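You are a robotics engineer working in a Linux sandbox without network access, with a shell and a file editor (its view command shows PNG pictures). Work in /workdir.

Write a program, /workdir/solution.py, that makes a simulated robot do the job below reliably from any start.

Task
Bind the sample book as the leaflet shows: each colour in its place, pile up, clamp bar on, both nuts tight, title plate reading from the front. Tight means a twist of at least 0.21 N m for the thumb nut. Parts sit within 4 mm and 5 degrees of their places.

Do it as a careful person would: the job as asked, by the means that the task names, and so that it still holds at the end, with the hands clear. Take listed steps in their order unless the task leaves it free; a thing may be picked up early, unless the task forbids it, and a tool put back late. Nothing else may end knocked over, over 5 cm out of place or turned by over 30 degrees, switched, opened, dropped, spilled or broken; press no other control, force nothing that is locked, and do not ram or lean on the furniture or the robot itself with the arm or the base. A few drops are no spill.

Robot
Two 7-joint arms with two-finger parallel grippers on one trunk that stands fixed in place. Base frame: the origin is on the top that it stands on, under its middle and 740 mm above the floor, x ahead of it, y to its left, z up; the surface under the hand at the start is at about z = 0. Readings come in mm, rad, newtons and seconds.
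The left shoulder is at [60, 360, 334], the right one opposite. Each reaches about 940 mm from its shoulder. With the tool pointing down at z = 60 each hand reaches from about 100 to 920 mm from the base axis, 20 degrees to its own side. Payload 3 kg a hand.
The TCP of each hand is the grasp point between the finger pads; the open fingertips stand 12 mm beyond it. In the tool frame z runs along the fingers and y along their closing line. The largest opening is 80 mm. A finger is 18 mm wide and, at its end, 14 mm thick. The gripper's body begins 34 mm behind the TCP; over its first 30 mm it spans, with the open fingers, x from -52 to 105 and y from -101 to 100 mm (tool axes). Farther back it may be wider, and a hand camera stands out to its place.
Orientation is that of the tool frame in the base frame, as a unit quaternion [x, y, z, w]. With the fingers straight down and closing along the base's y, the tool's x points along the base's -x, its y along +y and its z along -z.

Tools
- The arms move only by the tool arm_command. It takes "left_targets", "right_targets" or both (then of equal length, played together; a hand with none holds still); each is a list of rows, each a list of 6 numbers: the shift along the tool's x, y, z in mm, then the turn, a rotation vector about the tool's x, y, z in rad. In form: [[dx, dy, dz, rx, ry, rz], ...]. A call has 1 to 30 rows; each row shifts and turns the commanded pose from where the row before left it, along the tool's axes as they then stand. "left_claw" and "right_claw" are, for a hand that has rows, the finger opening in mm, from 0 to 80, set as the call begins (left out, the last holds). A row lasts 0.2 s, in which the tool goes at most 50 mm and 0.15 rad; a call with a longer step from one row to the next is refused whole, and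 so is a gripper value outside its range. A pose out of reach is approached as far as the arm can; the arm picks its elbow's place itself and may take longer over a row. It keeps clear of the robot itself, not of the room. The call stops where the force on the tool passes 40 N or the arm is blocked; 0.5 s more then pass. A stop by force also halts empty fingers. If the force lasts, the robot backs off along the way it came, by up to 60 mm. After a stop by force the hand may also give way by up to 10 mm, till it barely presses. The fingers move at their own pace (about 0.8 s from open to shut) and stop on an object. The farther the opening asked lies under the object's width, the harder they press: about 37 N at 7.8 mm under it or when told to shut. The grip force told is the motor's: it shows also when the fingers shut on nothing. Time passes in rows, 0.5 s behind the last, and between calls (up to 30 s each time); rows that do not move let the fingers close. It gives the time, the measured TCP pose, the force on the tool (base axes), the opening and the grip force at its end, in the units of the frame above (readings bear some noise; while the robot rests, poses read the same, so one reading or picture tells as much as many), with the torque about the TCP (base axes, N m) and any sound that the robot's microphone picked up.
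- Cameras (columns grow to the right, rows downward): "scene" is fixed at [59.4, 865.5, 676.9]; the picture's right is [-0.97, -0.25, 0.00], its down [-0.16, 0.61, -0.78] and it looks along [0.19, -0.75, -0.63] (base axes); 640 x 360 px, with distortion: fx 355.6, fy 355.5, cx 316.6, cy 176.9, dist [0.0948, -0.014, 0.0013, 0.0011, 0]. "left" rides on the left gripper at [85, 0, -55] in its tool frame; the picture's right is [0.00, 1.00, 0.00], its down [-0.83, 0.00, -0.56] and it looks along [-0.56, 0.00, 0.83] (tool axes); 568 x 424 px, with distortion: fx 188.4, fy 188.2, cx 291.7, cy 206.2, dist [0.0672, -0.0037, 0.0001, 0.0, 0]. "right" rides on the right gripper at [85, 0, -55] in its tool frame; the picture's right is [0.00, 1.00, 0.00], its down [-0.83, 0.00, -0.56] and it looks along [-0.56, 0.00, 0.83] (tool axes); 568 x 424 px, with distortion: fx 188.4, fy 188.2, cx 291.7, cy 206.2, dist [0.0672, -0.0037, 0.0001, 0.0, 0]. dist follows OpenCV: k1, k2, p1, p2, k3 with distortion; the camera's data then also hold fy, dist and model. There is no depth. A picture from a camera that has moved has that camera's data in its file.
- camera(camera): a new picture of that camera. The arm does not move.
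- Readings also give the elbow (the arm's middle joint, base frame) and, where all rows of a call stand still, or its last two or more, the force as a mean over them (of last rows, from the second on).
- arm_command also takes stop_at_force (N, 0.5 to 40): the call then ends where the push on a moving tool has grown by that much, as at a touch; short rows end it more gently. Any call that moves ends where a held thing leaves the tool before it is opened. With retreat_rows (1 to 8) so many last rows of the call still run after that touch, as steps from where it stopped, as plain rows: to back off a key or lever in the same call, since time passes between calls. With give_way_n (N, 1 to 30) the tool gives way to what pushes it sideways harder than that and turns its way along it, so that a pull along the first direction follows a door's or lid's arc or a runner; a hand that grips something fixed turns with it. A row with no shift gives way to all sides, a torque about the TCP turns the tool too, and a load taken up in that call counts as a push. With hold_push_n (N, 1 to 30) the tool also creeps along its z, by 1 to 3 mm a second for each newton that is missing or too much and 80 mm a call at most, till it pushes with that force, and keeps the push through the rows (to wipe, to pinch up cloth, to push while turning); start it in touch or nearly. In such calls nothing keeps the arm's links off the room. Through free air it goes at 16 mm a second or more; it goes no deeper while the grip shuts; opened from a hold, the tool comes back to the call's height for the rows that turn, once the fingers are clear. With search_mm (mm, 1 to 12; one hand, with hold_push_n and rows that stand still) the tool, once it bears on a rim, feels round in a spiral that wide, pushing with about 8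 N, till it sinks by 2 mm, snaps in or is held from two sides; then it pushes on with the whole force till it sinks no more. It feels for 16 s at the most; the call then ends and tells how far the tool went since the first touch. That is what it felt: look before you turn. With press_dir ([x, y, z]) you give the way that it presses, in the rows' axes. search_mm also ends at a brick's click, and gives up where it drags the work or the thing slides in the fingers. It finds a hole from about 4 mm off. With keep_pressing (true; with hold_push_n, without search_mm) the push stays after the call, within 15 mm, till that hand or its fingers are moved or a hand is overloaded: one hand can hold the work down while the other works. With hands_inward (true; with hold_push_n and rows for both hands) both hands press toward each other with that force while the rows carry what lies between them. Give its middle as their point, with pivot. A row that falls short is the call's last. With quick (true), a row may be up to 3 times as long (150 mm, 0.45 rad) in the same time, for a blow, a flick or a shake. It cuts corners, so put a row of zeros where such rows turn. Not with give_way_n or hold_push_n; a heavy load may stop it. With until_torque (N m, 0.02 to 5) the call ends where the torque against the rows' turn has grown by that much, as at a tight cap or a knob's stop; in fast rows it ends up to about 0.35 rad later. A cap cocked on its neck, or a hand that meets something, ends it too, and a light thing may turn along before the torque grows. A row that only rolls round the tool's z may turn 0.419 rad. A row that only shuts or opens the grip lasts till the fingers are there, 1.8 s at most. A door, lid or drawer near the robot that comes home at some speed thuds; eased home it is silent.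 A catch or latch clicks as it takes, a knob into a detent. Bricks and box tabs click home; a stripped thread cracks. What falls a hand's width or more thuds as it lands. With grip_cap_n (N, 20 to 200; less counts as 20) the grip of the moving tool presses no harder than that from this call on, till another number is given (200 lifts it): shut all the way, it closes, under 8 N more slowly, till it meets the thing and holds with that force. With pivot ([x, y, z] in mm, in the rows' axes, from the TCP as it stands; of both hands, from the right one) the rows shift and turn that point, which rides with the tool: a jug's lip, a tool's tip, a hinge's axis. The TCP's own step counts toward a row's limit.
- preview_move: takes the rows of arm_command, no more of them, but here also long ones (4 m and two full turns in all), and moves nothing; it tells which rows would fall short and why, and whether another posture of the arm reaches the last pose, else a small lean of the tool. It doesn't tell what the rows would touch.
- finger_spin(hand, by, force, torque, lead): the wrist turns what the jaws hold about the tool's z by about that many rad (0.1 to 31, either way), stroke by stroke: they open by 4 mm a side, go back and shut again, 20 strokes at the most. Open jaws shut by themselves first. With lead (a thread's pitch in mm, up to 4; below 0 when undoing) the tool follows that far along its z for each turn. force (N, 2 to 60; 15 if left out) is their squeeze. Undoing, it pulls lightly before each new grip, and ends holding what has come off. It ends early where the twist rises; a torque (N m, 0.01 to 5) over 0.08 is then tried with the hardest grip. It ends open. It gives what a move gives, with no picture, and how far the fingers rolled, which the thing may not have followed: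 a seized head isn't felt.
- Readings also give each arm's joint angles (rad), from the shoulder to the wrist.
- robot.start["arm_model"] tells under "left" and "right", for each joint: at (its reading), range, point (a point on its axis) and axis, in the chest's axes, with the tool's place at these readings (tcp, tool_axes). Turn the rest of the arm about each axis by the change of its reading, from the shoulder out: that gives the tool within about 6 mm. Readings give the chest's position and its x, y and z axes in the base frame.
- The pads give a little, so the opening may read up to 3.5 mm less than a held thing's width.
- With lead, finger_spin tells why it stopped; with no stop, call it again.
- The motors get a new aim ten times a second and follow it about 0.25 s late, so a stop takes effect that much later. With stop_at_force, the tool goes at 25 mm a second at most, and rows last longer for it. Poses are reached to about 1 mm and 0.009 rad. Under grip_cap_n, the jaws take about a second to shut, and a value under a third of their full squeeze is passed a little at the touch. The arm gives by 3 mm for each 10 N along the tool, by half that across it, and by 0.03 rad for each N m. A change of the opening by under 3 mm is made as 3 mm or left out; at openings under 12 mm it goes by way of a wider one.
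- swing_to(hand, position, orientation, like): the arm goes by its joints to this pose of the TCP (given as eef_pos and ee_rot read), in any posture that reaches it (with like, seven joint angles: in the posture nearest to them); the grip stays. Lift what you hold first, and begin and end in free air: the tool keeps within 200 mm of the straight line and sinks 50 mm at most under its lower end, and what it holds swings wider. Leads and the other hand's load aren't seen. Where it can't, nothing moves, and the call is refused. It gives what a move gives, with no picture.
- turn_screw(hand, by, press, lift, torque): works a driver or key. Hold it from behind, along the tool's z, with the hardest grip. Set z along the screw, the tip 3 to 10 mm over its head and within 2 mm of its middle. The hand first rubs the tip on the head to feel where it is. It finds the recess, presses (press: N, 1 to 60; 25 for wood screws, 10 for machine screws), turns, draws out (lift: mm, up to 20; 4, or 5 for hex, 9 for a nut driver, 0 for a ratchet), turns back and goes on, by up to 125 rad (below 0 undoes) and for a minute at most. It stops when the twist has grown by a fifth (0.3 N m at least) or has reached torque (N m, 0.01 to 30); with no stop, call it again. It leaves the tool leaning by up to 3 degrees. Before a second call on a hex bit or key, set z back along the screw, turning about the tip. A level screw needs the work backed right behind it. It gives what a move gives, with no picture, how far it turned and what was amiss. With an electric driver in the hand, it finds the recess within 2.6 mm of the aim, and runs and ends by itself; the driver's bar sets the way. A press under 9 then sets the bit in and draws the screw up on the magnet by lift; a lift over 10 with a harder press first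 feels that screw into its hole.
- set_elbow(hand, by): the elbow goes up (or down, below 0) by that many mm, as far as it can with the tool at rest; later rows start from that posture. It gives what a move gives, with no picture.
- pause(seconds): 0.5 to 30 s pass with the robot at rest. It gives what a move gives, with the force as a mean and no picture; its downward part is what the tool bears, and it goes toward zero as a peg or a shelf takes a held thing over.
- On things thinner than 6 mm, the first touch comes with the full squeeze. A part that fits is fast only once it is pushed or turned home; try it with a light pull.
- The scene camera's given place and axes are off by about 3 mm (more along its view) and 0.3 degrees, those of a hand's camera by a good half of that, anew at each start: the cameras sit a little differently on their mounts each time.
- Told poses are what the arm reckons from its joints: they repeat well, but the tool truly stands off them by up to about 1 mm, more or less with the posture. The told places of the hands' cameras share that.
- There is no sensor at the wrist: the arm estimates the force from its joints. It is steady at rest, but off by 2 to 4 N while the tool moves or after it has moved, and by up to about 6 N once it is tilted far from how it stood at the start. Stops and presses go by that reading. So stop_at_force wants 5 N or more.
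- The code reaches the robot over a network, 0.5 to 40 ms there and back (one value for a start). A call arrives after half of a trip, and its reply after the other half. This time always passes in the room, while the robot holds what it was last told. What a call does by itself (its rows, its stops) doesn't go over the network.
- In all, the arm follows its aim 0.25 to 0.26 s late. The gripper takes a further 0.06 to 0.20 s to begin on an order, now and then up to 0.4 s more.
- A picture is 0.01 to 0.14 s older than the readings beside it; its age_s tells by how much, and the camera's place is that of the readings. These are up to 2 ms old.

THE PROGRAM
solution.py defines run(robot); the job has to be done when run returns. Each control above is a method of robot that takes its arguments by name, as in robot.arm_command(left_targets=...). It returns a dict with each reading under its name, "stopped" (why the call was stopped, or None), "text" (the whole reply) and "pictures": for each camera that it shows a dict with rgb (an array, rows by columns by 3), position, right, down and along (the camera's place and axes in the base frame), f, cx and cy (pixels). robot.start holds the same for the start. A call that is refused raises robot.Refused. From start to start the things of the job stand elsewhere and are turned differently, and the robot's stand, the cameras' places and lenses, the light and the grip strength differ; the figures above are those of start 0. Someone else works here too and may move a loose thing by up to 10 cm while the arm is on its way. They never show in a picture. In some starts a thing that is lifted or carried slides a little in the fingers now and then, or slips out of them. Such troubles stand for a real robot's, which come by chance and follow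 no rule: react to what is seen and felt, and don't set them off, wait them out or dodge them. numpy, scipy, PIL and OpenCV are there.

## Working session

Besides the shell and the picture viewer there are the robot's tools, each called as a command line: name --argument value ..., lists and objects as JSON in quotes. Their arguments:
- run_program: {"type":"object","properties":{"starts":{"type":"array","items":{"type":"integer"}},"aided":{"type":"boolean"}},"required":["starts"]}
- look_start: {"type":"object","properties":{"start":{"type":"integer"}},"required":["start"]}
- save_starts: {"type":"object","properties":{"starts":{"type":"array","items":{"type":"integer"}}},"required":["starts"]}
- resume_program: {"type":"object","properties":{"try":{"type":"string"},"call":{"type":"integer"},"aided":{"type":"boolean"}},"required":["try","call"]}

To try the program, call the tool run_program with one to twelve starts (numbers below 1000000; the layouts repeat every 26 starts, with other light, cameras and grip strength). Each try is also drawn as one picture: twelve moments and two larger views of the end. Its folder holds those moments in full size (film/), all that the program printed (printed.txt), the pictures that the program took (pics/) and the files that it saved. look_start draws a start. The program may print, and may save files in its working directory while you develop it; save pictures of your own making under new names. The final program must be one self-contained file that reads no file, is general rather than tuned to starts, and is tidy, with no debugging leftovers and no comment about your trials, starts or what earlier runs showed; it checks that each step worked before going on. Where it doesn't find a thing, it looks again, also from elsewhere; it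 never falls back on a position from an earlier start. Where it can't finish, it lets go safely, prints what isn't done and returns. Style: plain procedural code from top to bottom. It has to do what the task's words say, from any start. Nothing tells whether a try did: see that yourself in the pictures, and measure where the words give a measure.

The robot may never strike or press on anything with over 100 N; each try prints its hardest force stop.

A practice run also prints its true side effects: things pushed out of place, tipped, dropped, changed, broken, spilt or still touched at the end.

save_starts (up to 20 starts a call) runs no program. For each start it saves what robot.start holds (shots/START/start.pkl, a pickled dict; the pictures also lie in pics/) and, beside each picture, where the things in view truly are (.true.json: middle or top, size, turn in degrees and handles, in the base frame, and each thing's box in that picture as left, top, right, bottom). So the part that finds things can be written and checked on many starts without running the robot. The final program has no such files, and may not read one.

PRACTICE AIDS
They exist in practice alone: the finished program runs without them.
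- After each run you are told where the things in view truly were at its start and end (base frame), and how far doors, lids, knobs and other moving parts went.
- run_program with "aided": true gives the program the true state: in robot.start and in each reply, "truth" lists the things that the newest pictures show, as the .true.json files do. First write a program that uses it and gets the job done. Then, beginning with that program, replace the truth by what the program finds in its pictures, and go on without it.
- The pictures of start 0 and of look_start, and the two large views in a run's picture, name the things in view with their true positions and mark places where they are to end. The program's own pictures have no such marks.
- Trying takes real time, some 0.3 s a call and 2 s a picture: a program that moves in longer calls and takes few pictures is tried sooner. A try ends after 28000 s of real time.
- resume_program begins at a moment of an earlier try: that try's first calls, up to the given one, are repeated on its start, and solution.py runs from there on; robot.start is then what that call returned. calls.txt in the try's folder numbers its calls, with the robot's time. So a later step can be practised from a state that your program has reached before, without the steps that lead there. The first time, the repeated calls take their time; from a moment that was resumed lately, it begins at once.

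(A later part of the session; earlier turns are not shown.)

```bash
cd /workdir; ls; wc -l dev/p1.py dev/p2.py; cat dev/p1.py
```

```text
dev
pics
runs
shots
solution.py
start0
  556 dev/p1.py
 1004 dev/p2.py
 1560 total
"""Bind the sample book: ten swatches, the clamp bar, two thumb nuts, the title plate.

Lengths are in mm and angles in degrees. A pose is a 4 x 4 matrix in the base frame.
A part's own frame lies in the middle of its underside, with x along its length
(toward a swatch's head, or the way that the title reads) and z up.
"""
import contextlib
import itertools

import cv2
import numpy as np
from scipy.optimize import least_squares
from scipy.spatial.transform import Rotation

# ---------------------------------------------------------------- the kit

BOARD_TOP = 10.0
POST_X = 87.6
POSTS = ((-57, 79), (-29, 66), (29, 66), (57, 79))      # y on the board, height of the tip
POST_TOP = 79.0
BAR_SEAT = BOARD_TOP + 45.5
TIGHT = 0.21                                            # N m
NUT_MIDDLE, NUT_HEAD = (0, 0, 7.5), (0, 0, 10)          # the head is 10 thick and stands on a collar
HEAD_COLOUR = (0.28, 0.28, 0.29)
BACKING_COLOUR = (0.12, 0.12, 0.12)
BRIGHTER = np.full(3, 0.58)
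OFF_BOARD = (0.6, 0.15, -0.3)                           # brighter and less blue

# The leaflet's steps in their order: name, length, colour against the table, pile, layer.
SWATCHES = (
    ("brown", 160, (0.51, 0.36, 0.25), -43, 0), ("grey", 160, (0.51, 0.51, 0.52), 43, 0),
    ("blue", 138, (0.26, 0.37, 0.63), -43, 1), ("red", 138, (0.69, 0.25, 0.23), 43, 1),
    ("orange", 116, (0.92, 0.47, 0.20), -43, 2), ("beige", 116, (0.92, 0.80, 0.58), 43, 2),
    ("purple", 94, (0.46, 0.29, 0.56), -43, 3), ("green", 94, (0.32, 0.50, 0.36), 43, 3),
    ("yellow", 72, (0.92, 0.76, 0.21), -43, 4), ("black", 72, (0.21, 0.21, 0.22), 43, 4),
)
# Each part: its kind, size, colour, holes (x, y), and place on the board (x, y, z, yaw).
PARTS = {name + " swatch": dict(kind="swatch", size=(length, 55, 9), colour=colour,
                                holes=[(length / 2 - 12, y) for y in (-14, 14)],
                                place=(POST_X + 12 - length / 2, pile, BOARD_TOP + 9 * layer, 0))
         for name, length, colour, pile, layer in SWATCHES}
PARTS["clamp bar"] = dict(kind="bar", size=(170, 24, 10), holes=[(y, 0) for y, _ in POSTS],
                          place=(POST_X, 0, BAR_SEAT, 90))
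for _name, _y in (("first nut", -57), ("second nut", 57)):
    PARTS[_name] = dict(kind="nut", size=(27, 27, 15), holes=[(0, 0)],
                        place=(POST_X, _y, BAR_SEAT + 10, 0))
PARTS["title plate"] = dict(kind="plate", size=(120, 24, 13), holes=[], place=(-86.2, 0, BOARD_TOP, -90))
BOARD = dict(kind="board", size=(220, 190, BOARD_TOP), colour=(0.35, 0.39, 0.47), holes=[])

# The title as it reads, in cells of 1 x 2 mm.
TITLE = (
    ".######..#####...####..######..###...###...####.######.....#####..#####..###....#####.###.#########..#####..",
    ".###.##.###.###.######.###.##.#####.#####.#####..####.....##############.###...######.###.#################.",
    ".###.##.###.###.##..##.######.#####.#####.######..###.....###.######.###.###...###.######.##########.###....",
    ".###.##.###.###.##..##.######.###########.######..###.....###....###.###.###...###.######.#########...####..",
    ".###.##.###.###.##..##.###.##.###.###.###.######..###.....###.######.###.###...###.##.###.######.######.###.",
    ".######..######.######.###.##.###.###.###.######..###.....#######.######.####..######.######.###.###.######.",
    "..####....###....####...##.##..#...#...#..##..##..##........###....####..#####..####....###...##.##...####..",
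)
LEAFLET_UP = np.array([0.454, 0, 0.891])                # up along its leaning face
SHOULDER = {"left": np.array([60.0, 360, 334]), "right": np.array([60.0, -360, 334])}
SIDE = {"left": 1, "right": -1}


# ---------------------------------------------------------------- geometry

def frame(x=0.0, y=0.0, z=0.0, yaw=0.0):
    c, s = np.cos(np.radians(yaw)), np.sin(np.radians(yaw))
    return np.array([[c, -s, 0, x], [s, c, 0, y], [0, 0, 1, z], [0, 0, 0, 1.0]])


def nudge(step):
    """The pose change of a shift (mm) and a rotation vector (degrees)."""
    pose = frame(*step[:3])
    pose[:3, :3] = cv2.Rodrigues(np.radians(np.array(step[3:], float)))[0]
    return pose


def tool_pose(point, yaw, lean=0.0):
    """Fingers down, with the camera behind them as seen along yaw; a lean lifts the camera."""
    return frame(*point, yaw) @ nudge([0, 0, 0, 0, 180 + lean, 0])


def inverse(pose):
    return np.linalg.inv(pose)


def moved(pose, points):
    return np.asarray(points, float) @ pose[:3, :3].T + pose[:3, 3]


def yaw_of(pose):
    return np.degrees(np.arctan2(-pose[0, 1], pose[1, 1]))


def tilt_of(pose):
    return np.degrees(np.arccos(np.clip(pose[2, 2], -1, 1)))


def wrap(angle, low=-180):
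    return (angle - low) % 360 + low


def lattice(xs, ys, zs=(0,)):
    return np.array(list(itertools.product(xs, ys, zs)), float)


def ring(radius, count, centre=(0, 0)):
    angles = np.arange(count) * 2 * np.pi / count
    return np.stack([centre[0] + radius * np.cos(angles), centre[1] + radius * np.sin(angles), 0 * angles], 1)


def finger_boxes(gap):
    """Both fingers as boxes in the tool frame, each x0, x1, y0, y1, z0, z1."""
    return [(-half, half, *sorted((side * gap / 2, side * (gap / 2 + thick))), z0, z1) for side in (1, -1)
            for half, thick, z0, z1 in ((9, 14.5, -4, 12), (10, 21, -18, -4), (11, 27, -34, -18))]


def box_corners(box):
    return lattice(box[0:2], box[2:4], box[4:6])


def part_box(part, margin=0.0):
    length, width, height = part["size"]
    return -length / 2 - margin, length / 2 + margin, -width / 2 - margin, width / 2 + margin, 0, height


# ---------------------------------------------------------------- pictures

def project(view, points):
    """Pixels of base-frame points; those that the lens cannot show land far outside."""
    local = (points - view["pose"][:3, 3]) @ view["pose"][:3, :3]
    depth = np.maximum(local[..., 2], 1e-3)
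    x, y = local[..., 0] / depth, local[..., 1] / depth
    k1, k2, p1, p2, k3 = view["dist"]
    r2 = np.minimum(x * x + y * y, 6)
    gain = 1 + r2 * (k1 + r2 * (k2 + r2 * k3))
    u = view["f"] * (x * gain + 2 * p1 * x * y + p2 * (r2 + 2 * x * x)) + view["cx"]
    v = view["fy"] * (y * gain + 2 * p2 * x * y + p1 * (r2 + 2 * y * y)) + view["cy"]
    return np.clip(np.stack([u, v], -1), -5000, 5000)


def sample(image, pixels, how=cv2.INTER_LINEAR):
    """The image's values at a list or a table of pixels; zero outside."""
    table = pixels.astype(np.float32)
    if table.ndim == 2:
        return cv2.remap(image, table[None], None, how)[0]
    return cv2.remap(image, table, None, how)


def hide(view, points, margin=3):
    """The view with whatever lies behind the hull of these points left out."""
    points = np.vstack([points + (np.roll(points, k, 0) - points) * t for k in (1, 2, 3, 4) for t in (0, 0.3, 0.6)])
    points = points[(points - view["pose"][:3, 3]) @ view["pose"][:3, 2] > 5]
    mask = view["mask"].copy()
    if len(points) > 2:
        hull = cv2.convexHull(project(view, points).round().astype(np.int32))
        cv2.fillConvexPoly(mask, hull, 0)
        cv2.polylines(mask, [hull], True, 0, 2 * margin + 1)
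    return dict(view, mask=mask)


def make_view(picture, tool, gap, mount):
    """A hand camera's picture with its pose put right by mount, and the gripper masked."""
    told = frame(*picture["position"])
    told[:3, :3] = np.column_stack([picture["right"], picture["down"], picture["along"]])
    view = {key: picture[key] for key in ("f", "fy", "cx", "cy", "dist")}
    view.update(told=told, pose=told @ mount, tool=tool,
                rgb=cv2.GaussianBlur(picture["rgb"].astype(np.float32), (0, 0), 0.6),
                mask=np.zeros(picture["rgb"].shape[:2], np.uint8))
    body = project(view, moved(tool, [[22, 0, -34]]))[0, 1]
    view["mask"][4:int(body), 4:-4] = 1
    for box in finger_boxes(gap):
        view = hide(view, moved(tool, box_corners(box)), 2)
    return view


# ---------------------------------------------------------------- finding things

def tint_and_light(rgb):
    logs = np.log(rgb)
    return logs[..., [0, 2]] - logs[..., [1]], np.log(rgb.mean(-1))


def table_tint(views):
    """The colour cast of one camera: that of the grey table, which fills most of what it sees below."""
    tints = []
    for view in views:
        pixels = project(view, lattice(np.arange(160, 500, 15), np.arange(-450, 450, 15)))
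        seen = sample(view["mask"], pixels, cv2.INTER_NEAREST) > 0
        tints.append(tint_and_light(sample(view["rgb"], pixels)[seen] + 1)[0])
    return np.median(np.vstack(tints), 0)


def ground_map(view, centre, tint):
    """The picture laid flat about a centre, with each colour told against the table around it."""
    height = 10.0
    step = float(np.clip((view["pose"][2, 3] - height) / 150, 1.2, 2.2))
    origin = np.array(centre[:2]) - 200 * step
    xs, ys = np.meshgrid(origin[0] + np.arange(400) * step, origin[1] + np.arange(400) * step)
    points = np.dstack([xs, ys, 0 * xs + height])
    pixels = project(view, points)
    away = np.hypot(xs - view["pose"][0, 3], ys - view["pose"][1, 3]) / (view["pose"][2, 3] - height)
    seen = (sample(view["mask"], pixels, cv2.INTER_NEAREST) > 0) & (away < 2)
    hue, light = tint_and_light(sample(view["rgb"], pixels) + 1)
    hue -= tint.astype(np.float32)
    plain = seen & (np.abs(hue).max(2) < 0.09)
    level = np.percentile(light[plain], 70) if plain.sum() > 2000 else np.log(170)
    table = (plain & (np.abs(light - level + 0.1) < 0.35)).astype(np.float32)
    window = (int(90 / step),) * 2
    light -= (cv2.blur(light * table, window) + 0.02 * level) / (cv2.blur(table, window) + 0.02)
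    return dict(hue=hue, light=light, seen=seen, origin=origin, step=step, eye=view["pose"][:3, 3] - [0, 0, height])


def likeness(ground, what):
    """A map from 0 to 1 of how much the ground looks like a colour or a named feature."""
    hue, light = ground["hue"], ground["light"]
    if isinstance(what, str):
        size = int(13 / ground["step"]) | 1
        paper = cv2.morphologyEx(light, cv2.MORPH_CLOSE, np.ones((size, size), np.uint8))
        grey = np.clip(2 - np.abs(hue).max(2) / 0.22, 0, 1)
        return {"ink": np.clip((paper - light) / 0.25, 0, 1),
                "pale": np.clip((light + 0.65) / 0.3, 0, 1) * np.clip(1 - (paper - light) / 0.3, 0, 1) * grey,
                "paper": np.clip((paper + 0.3) / 0.25, 0, 1) * grey,
                "gold": np.clip((hue[..., 0] - hue[..., 1]) / 0.3, 0, 1),
                "brass": np.clip((-hue[..., 1] - 0.2) / 0.25, 0, 1) * np.clip(3 - np.abs(hue[..., 0] - 0.2) / 0.13, 0, 1)}[what]
    want_hue, want_light = tint_and_light(np.array(what, np.float32))
    strength = np.linalg.norm(want_hue)
    along = want_hue / (strength + 1e-6)
    off = hue - want_hue
    off -= (off @ along)[..., None] * along * np.float32(strength / (0.6 + strength))
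    spread = 0.33 if what == HEAD_COLOUR else 0.25
    return np.exp(-0.5 * ((off ** 2).sum(2) / (0.09 + 0.04 * strength) ** 2 + ((light - want_light) / spread) ** 2))


def probes(part):
    """What tells a part: groups of (colour or feature, wanted there or not, points). The first is its core."""
    length, width, _ = part["size"]
    x, y, colour = length / 2, width / 2, part.get("colour")
    if part["kind"] == "swatch":
        return [(colour, True, lattice(np.linspace(7 - x, x - 31, 6), (-20, -7, 7, 20))),
                (HEAD_COLOUR, True, lattice((x - 17, x - 6), (-23, 0, 23))),
                (colour, False, lattice(np.linspace(8 - x, x - 32, 4), (-y - 7, y + 7))),
                (colour, False, lattice((-x - 10,), (-18, 0, 18))),
                (HEAD_COLOUR, False, lattice((x + 10,), (-18, 0, 18))),
                ("gold", True, np.vstack([ring(4.5, 4, hole) for hole in part["holes"]]))]
    if part["kind"] == "nut":
        return [("brass", True, ring(9, 12)), ("brass", False, ring(21, 12))]
    if part["kind"] == "bar":
        return [("ink", True, lattice((x,), (0,))) for x, _ in part["holes"]] + [
            ("pale", True, lattice((-76, -68, 68, 76), (0,))),
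            ("pale", True, lattice((-43, -18, -9, 0, 9, 18, 43), (-3, 3))),
            ("pale", True, lattice((-57, -29, 29, 57), (-8.5, 8.5)))]
    if part["kind"] == "plate":
        return [("ink", True, lattice(np.linspace(*ends, 6), (-4, 0, 4))) for ends in ((-50, -28), (-24, -2), (6, 26), (30, 50))] + [
            ("paper", True, lattice(np.linspace(-55, 55, 8), (-8.5, 0, 8.5))),
            ("ink", False, lattice(np.linspace(-50, 50, 8), (-9.5, 9.5))),
            ("ink", False, lattice((-57, 57), (-5, 0, 5)))]
    margins = [lattice(np.linspace(6 - x, x - 6, 8), (8 - y, y - 8)), lattice((6 - x, 24 - x), np.linspace(-50, 50, 4))]
    return [(colour, True, np.vstack(margins)),
            (colour, False, lattice(np.linspace(-x, x, 6), (-y - 8, y + 8))),
            (colour, False, lattice((-x - 8, x + 8), np.linspace(-y, y, 6)))]


def stand(ground, part, places):
    """Poses for rows of: x and y where the middle of the part's top shows in the map,
    the height of its lowest corner, yaw, pitch and roll."""
    poses = np.tile(np.eye(4), (len(places), 1, 1))
    poses[:, :3, :3] = Rotation.from_euler("ZYX", places[:, 3:], degrees=True).as_matrix()
    rise = places[:, 2] + np.abs(poses[:, 2, :2]) @ part["size"][:2] / 2
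    eye = ground["eye"]
    poses[:, :2, 3] = eye[:2] + (places[:, :2] - eye[:2]) * (1 - rise / eye[2])[:, None] - poses[:, :2, 2] * part["size"][2]
    poses[:, 2, 3] = rise
    return poses


def match(ground, part, groups, places):
    """How well each place fits the groups of (map, points): mostly by the worst group."""
    poses, eye = stand(ground, part, places).astype(np.float32), ground["eye"]
    middles = poses[:, :3, 3] + (poses[:, :3, 2] - [0, 0, 1]) * part["size"][2] - eye
    fits = []
    for image, points in groups:
        rays = poses[:, :3, :3] @ points.T.astype(np.float32) + middles[..., None].astype(np.float32)
        spots = (rays[:, :2] / rays[:, 2:]).transpose(0, 2, 1) * np.float32(-eye[2] / ground["step"])
        fits.append(sample(image, spots + ((eye[:2] - ground["origin"]) / ground["step"]).astype(np.float32)).mean(1))
    return 0.5 * np.min(fits, 0) + 0.5 * np.prod(fits, 0) ** (1 / len(fits))


def scan(ground, part):
    """Try a part flat at every yaw wherever its core colour shows: (groups, places, scores)."""
    groups = []
    for what, wanted, points in probes(part):
        image = likeness(ground, what)
        groups.append((np.where(ground["seen"], image if wanted else 1 - image, 0.2 if wanted else 0.7).astype(np.float32), points))
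    core, points = groups[0]
    size = 5 if part["kind"] == "bar" else 0.7 * part["size"][1]
    lure = cv2.blur(core, (max(1, int(size / ground["step"])),) * 2)
    lure -= 0.4 * cv2.blur(core, (int(4 * size / ground["step"]),) * 2)
    stride = max(1, round(min(part["size"][1] / 7, 11) / ground["step"])) if part["kind"] != "bar" else 2
    lure = lure[::stride, ::stride]
    rows, columns = np.unravel_index(np.argsort(-lure, None)[:400], lure.shape)
    anchors = ground["origin"] + np.column_stack([columns, rows]) * stride * ground["step"]
    yaws = {"nut": [0], "board": np.arange(-44, 45, 4), "bar": np.arange(0, 360, 2.5)}.get(part["kind"], np.arange(0, 360, 5))
    places = np.vstack([np.column_stack([anchors - moved(frame(yaw=yaw), points.mean(0))[:2],
                                         np.tile([0, yaw, 0, 0], (len(anchors), 1))]) for yaw in yaws])
    return groups, places, np.concatenate([match(ground, part, groups, some) for some in np.array_split(places, 4)])


def search(ground, part, count=1):
    """The best few places of a part that lies flat on the table, as (score, pose)."""
    groups, places, scores = scan(ground, part)
    steps = np.zeros((125, 6))
    steps[:, [0, 1, 3]] = lattice(np.arange(-2, 3), np.arange(-2, 3), np.arange(-2, 3) * (part["kind"] != "nut"))
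    found = []
    for _ in range(count + 2):
        start = place = places[scores.argmax()]
        for scale in (3, 3, 2, 2, 1):
            near = place + steps * scale
            fits = match(ground, part, groups, near)
            place = near[fits > fits.max() - 0.005].mean(0)
        found.append((float(fits.max()), stand(ground, part, place[None])[0]))
        scores[(np.hypot(*(places[:, :2] - start[:2]).T) < 26) & (np.abs(wrap(places[:, 3] - start[3])) < 60)] = 0
    return sorted(found, key=lambda entry: -entry[0])[:count]


def search_askew(ground, part):
    """Likely poses of a part that may lie on other things and be tilted, as (score, pose)."""
    groups, places, scores = scan(ground, part)
    dice, jitter = np.random.default_rng(0), np.array([4, 4, 22, 4, 12, 10])
    for scale in (1, 1, 0.8, 0.6, 0.5, 0.4, 0.3):
        best = np.argsort(-scores)[:250]
        places = np.repeat(places[best], 24, 0) + dice.normal(size=(24 * len(best), 6)) * jitter * scale
        places[:, 2] = np.minimum(np.abs(places[:, 2]), 70)
        scores = match(ground, part, groups, places) - np.hypot(places[:, 4], places[:, 5]) / 500
    best = np.argsort(-scores)[:160:8]
    return list(zip(scores[best], stand(ground, part, places[best])))


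# ---------------------------------------------------------------- fitting edges

def edges(part, eye, held=False):
    """A part's telling edges as seen from the eye: rows of point, outward direction, and the colour
    that grows outward across the edge (zero where any change of colour counts)."""
    length, width, height = part["size"]
    kind, rows = part["kind"], []

    def add(points, outward, colour=(0, 0, 0)):
        rows.append(np.hstack([points, np.broadcast_to(outward, points.shape), np.broadcast_to(colour, points.shape)]))

    def toward(colour):
        change = np.subtract(colour, part["colour"])
        return 0.118 * change / (change @ change)       # so that a fifth of the whole change just counts

    for hole in part["holes"]:
        if kind == "swatch":
            add(ring(5.7, 12, hole) + [0, 0, height], ring(1, 12), (-0.7, -0.4, 0.6))
        else:
            add(ring(2.9 if kind == "nut" else 3.6, 12, hole) + [0, 0, height], ring(1, 12), BRIGHTER * (kind == "bar"))
    if kind == "nut":
        outward = ring(1, 36)
        points = outward * length / 2
        points[:, 2] = np.where(outward @ eye > length / 2, 4.5, height)
        add(points, outward, (-0.55, -0.25, 0.8))
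        return np.vstack(rows)
    if kind == "swatch":
        add(lattice((length / 2 - 24,), np.linspace(-24, 24, 12), (height - 0.4,)), (1, 0, 0), toward(HEAD_COLOUR))
    if kind == "plate" and held:
        add(lattice((-52.7,), (-5, -3, -1, 1, 3, 5), (height,)), (-1, 0, 0), BRIGHTER)      # where the title begins
        add(lattice((52.7,), (-4, -3, 3, 3.5), (height,)), (1, 0, 0), BRIGHTER)              # and where it ends
    for axis, sign in itertools.product((0, 1), (1, -1)):
        outward = np.eye(3)[axis] * sign
        half, span = part["size"][axis] / 2, part["size"][1 - axis] / 2 - 3
        points = outward * half + np.outer(np.linspace(-span, span, int(np.clip(span / 2, 6, 40))), np.eye(3)[1 - axis])
        facing = eye @ outward > half + 0.17 * eye[2] * (kind == "swatch")
        points[:, 2] = 0 if facing and (kind in ("swatch", "board") or kind == "plate" and held) else height
        colour = {"board": OFF_BOARD, "plate": BRIGHTER * (held - 1)}.get(kind, 0)
        if kind == "swatch" and held and facing and outward[0] < 0:
            points[:, 2], colour = 1.5, toward(BACKING_COLOUR)
        elif kind == "swatch" and not facing:
            points[:, 2] -= np.where(points[:, 0] < length / 2 - 24, 0.6, 0.2)      # rounded pile, sunk head
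        add(points, outward, colour)
    return np.vstack(rows)


def find_edges(view, pose, model, reach):
    """Where the model's edges show within reach pixels: (model points, pixels, normals),
    which of the model's rows these are, and which rows were in view."""
    points, outward = model[:, :3], model[:, 3:6]
    pixels = project(view, moved(pose, points))
    along = project(view, moved(pose, points + 0.3 * np.cross([0, 0, 1], outward))) - pixels
    along /= np.linalg.norm(along, axis=1, keepdims=True) + 1e-9
    normals = along[:, ::-1] * [1, -1]
    normals *= np.sign(((project(view, moved(pose, points + 0.3 * outward)) - pixels) * normals).sum(1))[:, None]
    offsets = np.arange(-reach - 1, reach + 1.01, 0.25)
    lines = pixels[:, None] + offsets[None, :, None] * normals[:, None]
    profiles = sum(sample(view["rgb"], lines + k * along[:, None], cv2.INTER_CUBIC) for k in (-0.6, 0.6)) / 2
    change, offsets = profiles[:, 6:] - profiles[:, :-6], offsets[3:-3]
    strength = np.where(model[:, 6:].any(1)[:, None], (change * model[:, None, 6:]).sum(2), np.linalg.norm(change, axis=2))
    peaks = (strength[:, 1:-1] >= strength[:, :-2]) & (strength[:, 1:-1] > strength[:, 2:])
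    rating = peaks * strength[:, 1:-1] * np.exp(-0.5 * (offsets[1:-1] / reach) ** 2)
    best, index = rating.argmax(1) + 1, np.arange(len(points))
    a, b, c = (strength[index, best + k] for k in (-1, 0, 1))
    shift = offsets[best] + 0.25 * np.clip((a - c) / (2 * (a - 2 * b + c) - 1e-6), -1, 1)
    found = pixels + shift[:, None] * normals
    visible = (sample(view["mask"], pixels, cv2.INTER_NEAREST) > 0) & (sample(view["mask"], found, cv2.INTER_NEAREST) > 0)
    good = visible & (rating.max(1) > 4)
    return (points[good], found[good], normals[good]), good, visible


def misses(view, pose, found):
    points, pixels, normals = found
    return ((project(view, moved(pose, points)) - pixels) * normals).sum(1)


def soften(values, scale):
    """Residuals whose squares grow only slowly beyond the scale, so that stray edges count little."""
    return np.sign(values) * np.sqrt(np.log1p((values / scale) ** 2))


def fit(view, part, guess, spread, reaches=(5, 3, 1.5, 1.5), held=False, judge=min):
    """Draw a guessed pose onto the picture's edges. spread: how far each of its six numbers may be off.
    Returns the pose and the share of edges that agree with it, lengthwise or crosswise, whichever judge picks."""
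    step, spread = np.zeros(6), np.array(spread, float)
    for reach in reaches:
        pose = guess @ nudge(step)
        model = edges(part, moved(inverse(pose), view["pose"][:3, 3]), held)
        found, good, visible = find_edges(view, pose, model, reach)
        if len(found[0]) < 12:
            return guess, 0.0
        step = least_squares(lambda s: np.append(0.6 * soften(misses(view, guess @ nudge(s), found), reach / 4), s / spread),
                             step, method="lm", max_nfev=60).x
    pose = guess @ nudge(step)
    good[good] = np.abs(misses(view, pose, found)) < 0.8
    ends = np.abs(model[:, 3]) > 0.6
    return pose, float(judge(good[rows].sum() / max(visible[rows].sum(), 0.3 * rows.sum()) for rows in (ends, ~ends)))


def lettering(view, pose):
    """How well the title shows at this pose of the plate; 1 at best."""
    letters = cv2.GaussianBlur(np.array([[cell == "#" for cell in row] for row in TITLE], np.float32), (0, 0), 0.8, sigmaY=0.4)
    letters -= cv2.blur(letters, (9, 1))
    xs, ys = np.meshgrid(np.arange(-53.5, 54), np.arange(6, -7, -2))
    pixels = project(view, moved(pose, np.dstack([xs, ys, 0 * xs + 13])))
    ink = -sample(view["rgb"], pixels).mean(2)
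    seen = cv2.erode(sample(view["mask"], pixels, cv2.INTER_NEAREST), np.ones((1, 9), np.uint8)) > 0
    ink = (ink - cv2.blur(ink, (9, 1))) * seen
    return float((ink * letters).sum() / (np.linalg.norm(ink) * np.linalg.norm(letters) + 1e-6))


def by_title(view, pose):
    """The plate's pose, shifted a little to where the title shows best."""
    return max((pose @ frame(x, y) for x, y, _ in lattice(np.arange(-4, 4.1, 0.5), (-1, 0, 1))), key=lambda near: lettering(view, near))


def fit_closely(view, part, guess, spread):
    """As fit, for a part in the fingers or in its place; the plate is judged by its title."""
    if part["kind"] != "plate":
        return fit(view, part, guess, spread, (7, 3, 1.5, 1.5), True)
    pose = fit(view, part, by_title(view, guess), spread, (3, 1.5, 1.5), True)[0]
    return pose, 1.1 * lettering(view, pose)


def resting_nut(x, y, floor, yaw, tilt):
    """The pose of a nut that lies on a level floor with its middle over x, y, tipped toward yaw."""
    sin, cos = np.sin(np.radians(tilt)), np.cos(np.radians(tilt))
    rise = max(7 * abs(sin) + 7.5 * cos, 13.4 * abs(sin) + 2.5 * cos, 13.4 * abs(sin) - 7.5 * cos)
    return frame(x, y, floor + rise, yaw) @ nudge([0, 0, 0, 0, tilt, 0]) @ frame(z=-7.5)


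def draw_nuts(eye, rays, middles, axes):
    """For many nuts at once: which rays from the eye meet the nut, and which its hole."""
    start, axes, rays = (each.astype(np.float32) for each in (eye - middles, axes, rays))
    height, square = (start * axes).sum(1)[:, None], (start * start).sum(1)[:, None]
    rise, toward = axes @ rays.T + 1e-7, start @ rays.T

    def within(radius, far):
        off_axis = np.sqrt(np.maximum(square + far * (2 * toward + far) - (height + far * rise) ** 2, 0))
        return np.clip(0.5 + (radius - off_axis) / 1.5, 0, 1)

    nearest, cover = (height * rise - toward) / (1.00001 - rise ** 2), 0
    for radius, low, high in ((13.6, -2.5, 7.5), (7, -7.5, -2.5)):            # head and collar
        one, two = (low - height) / rise, (high - height) / rise
        cover = np.maximum(cover, within(radius, np.clip(nearest, np.minimum(one, two), np.maximum(one, two))))
    return cover, within(3.1, (np.sign(height) * 7.5 - height) / rise) * (np.abs(height) > 7.5)


def fit_nut(view, tint, near):
    """How a nut may lie near an upright pose: upright, tipped, on its rim or upside down.
    Returns (how well it matches, pose) for each of these."""
    eye, middle = view["pose"][:3, 3], moved(near, NUT_MIDDLE)
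    steps = np.arange(-27, 28, 1.5)
    points = middle + np.dstack(np.meshgrid(steps, steps)) @ np.linalg.svd((middle - eye)[None])[2][1:]
    pixels = project(view, points)
    hue, light = tint_and_light(sample(view["rgb"], pixels) + 1)
    brass = likeness(dict(hue=hue - tint.astype(np.float32), light=light, step=1.5), "brass")
    disc = cv2.getStructuringElement(cv2.MORPH_ELLIPSE, (7, 7))
    filled = cv2.morphologyEx(brass, cv2.MORPH_CLOSE, disc)
    hole = np.maximum(filled - brass, filled * np.clip(2 * cv2.morphologyEx(light, cv2.MORPH_BLACKHAT, disc) - 0.4, 0, 1))
    seen = (sample(view["mask"], pixels, cv2.INTER_NEAREST) > 0) & (np.linalg.norm(points - middle, axis=2) < 27)
    rays, filled, hole = points[seen] - eye, filled[seen], hole[seen]
    rays /= np.linalg.norm(rays, axis=1, keepdims=True)
    if filled.sum() < 120:
        return []
    sight, found = filled @ rays, []
    for tilt in (0, 38, 90, 180):
        poses = np.array([resting_nut(0, 0, near[2, 3], yaw, tilt) for yaw in (range(0, 360, 12) if tilt % 180 else (0,))])
        middles = np.tile(eye + sight * (moved(poses[0], NUT_MIDDLE)[2] - eye[2]) / sight[2], (len(poses), 1))
        for scale in (2.5, 1.5, 1, 0.5, 0.25):
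            trials = (middles[:, None] + scale * lattice((-1, 0, 1), (-1, 0, 1))).reshape(-1, 3)
            cover, bore = draw_nuts(eye, rays, trials, np.repeat(poses[:, :3, 2], 9, 0))
            scores = 1 - ((cover - filled) ** 2 + 3 * (bore - hole) ** 2).sum(1).reshape(-1, 9) / max(filled.sum(), 250)
            middles = trials.reshape(-1, 9, 3)[np.arange(len(poses)), scores.argmax(1)]
        best = scores.max(1).argmax()
        found.append((float(scores.max()), frame(*middles[best, :2]) @ poses[best]))
    return found


def calibrate(views, board):
    """How a camera truly sits on its hand, from views of the board between which the wrist has turned.
    Returns that correction and the board's pose."""
    spread = np.array([3, 3, 3, 0.3, 0.3, 0.3, 20, 20, 0.1, 0.15, 0.15, 10])
    guess, step = frame(*board[:2, 3], 0, yaw_of(board)), np.zeros(12)

    def mounted(s):
        return [dict(view, pose=view["told"] @ nudge(s[:6])) for view in views]

    for reach in (9, 5, 2.5, 1.5):
        pose = guess @ nudge(step[6:])
        found = [find_edges(view, pose, edges(BOARD, moved(inverse(pose), view["pose"][:3, 3])), reach)[0]
                 for view in mounted(step)]
        step = least_squares(lambda s: np.concatenate(
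            [0.6 * soften(misses(view, guess @ nudge(s[6:]), hits), reach / 4) for view, hits in zip(mounted(s), found)]
            + [s / spread]), step, method="lm", max_nfev=120).x
    return nudge(step[:6]), guess @ nudge(step[6:])


def find_leaflet(views, board):
    """The pose of the foot of the leaflet's face, by the two dark pictures in its lowest row; None if unseen."""
    dark = np.vstack([lattice((0,), (-152, -125, -99), (18, 34, 66, 81)), lattice((0,), (10, 28, 46), (35, 50, 65))])
    pale = np.vstack([lattice((0,), (-161, -90, -45, 85), (20, 40, 60, 80)), lattice((0,), (-145, -125, -105), (8,))])
    dark, pale = (points * [0, 1, 0] + points[:, 2:] * LEAFLET_UP for points in (dark, pale))
    feet = board[:3, 3] * [1, 1, 0] + lattice(np.arange(150, 231, 2), np.arange(-120, 121, 2))
    total, count = 0.0, 0.3
    for view in views:
        pixels = project(view, feet[:, None] + np.vstack([pale, dark]))
        seen = sample(view["mask"], pixels, cv2.INTER_NEAREST)
        light = view["rgb"].mean(2)
        darkness = np.clip(1.6 - 2 * light / cv2.dilate(light, np.ones((41, 41), np.uint8)).clip(1), 0, 1)
        total, count = total + seen * (sample(darkness, pixels) - 0.4), count + seen
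    darkness = total / count
    scores = darkness[:, len(pale):].mean(1) - darkness[:, :len(pale)].mean(1)
    return frame(*feet[scores.argmax()]) if scores.max() > 0.35 else None


def leaflet_corners(foot):
    return moved(foot, [(x, y, z) for y in (-210, 210) for x, z in ((0, 0), (135, 265), (193, 0))])
```

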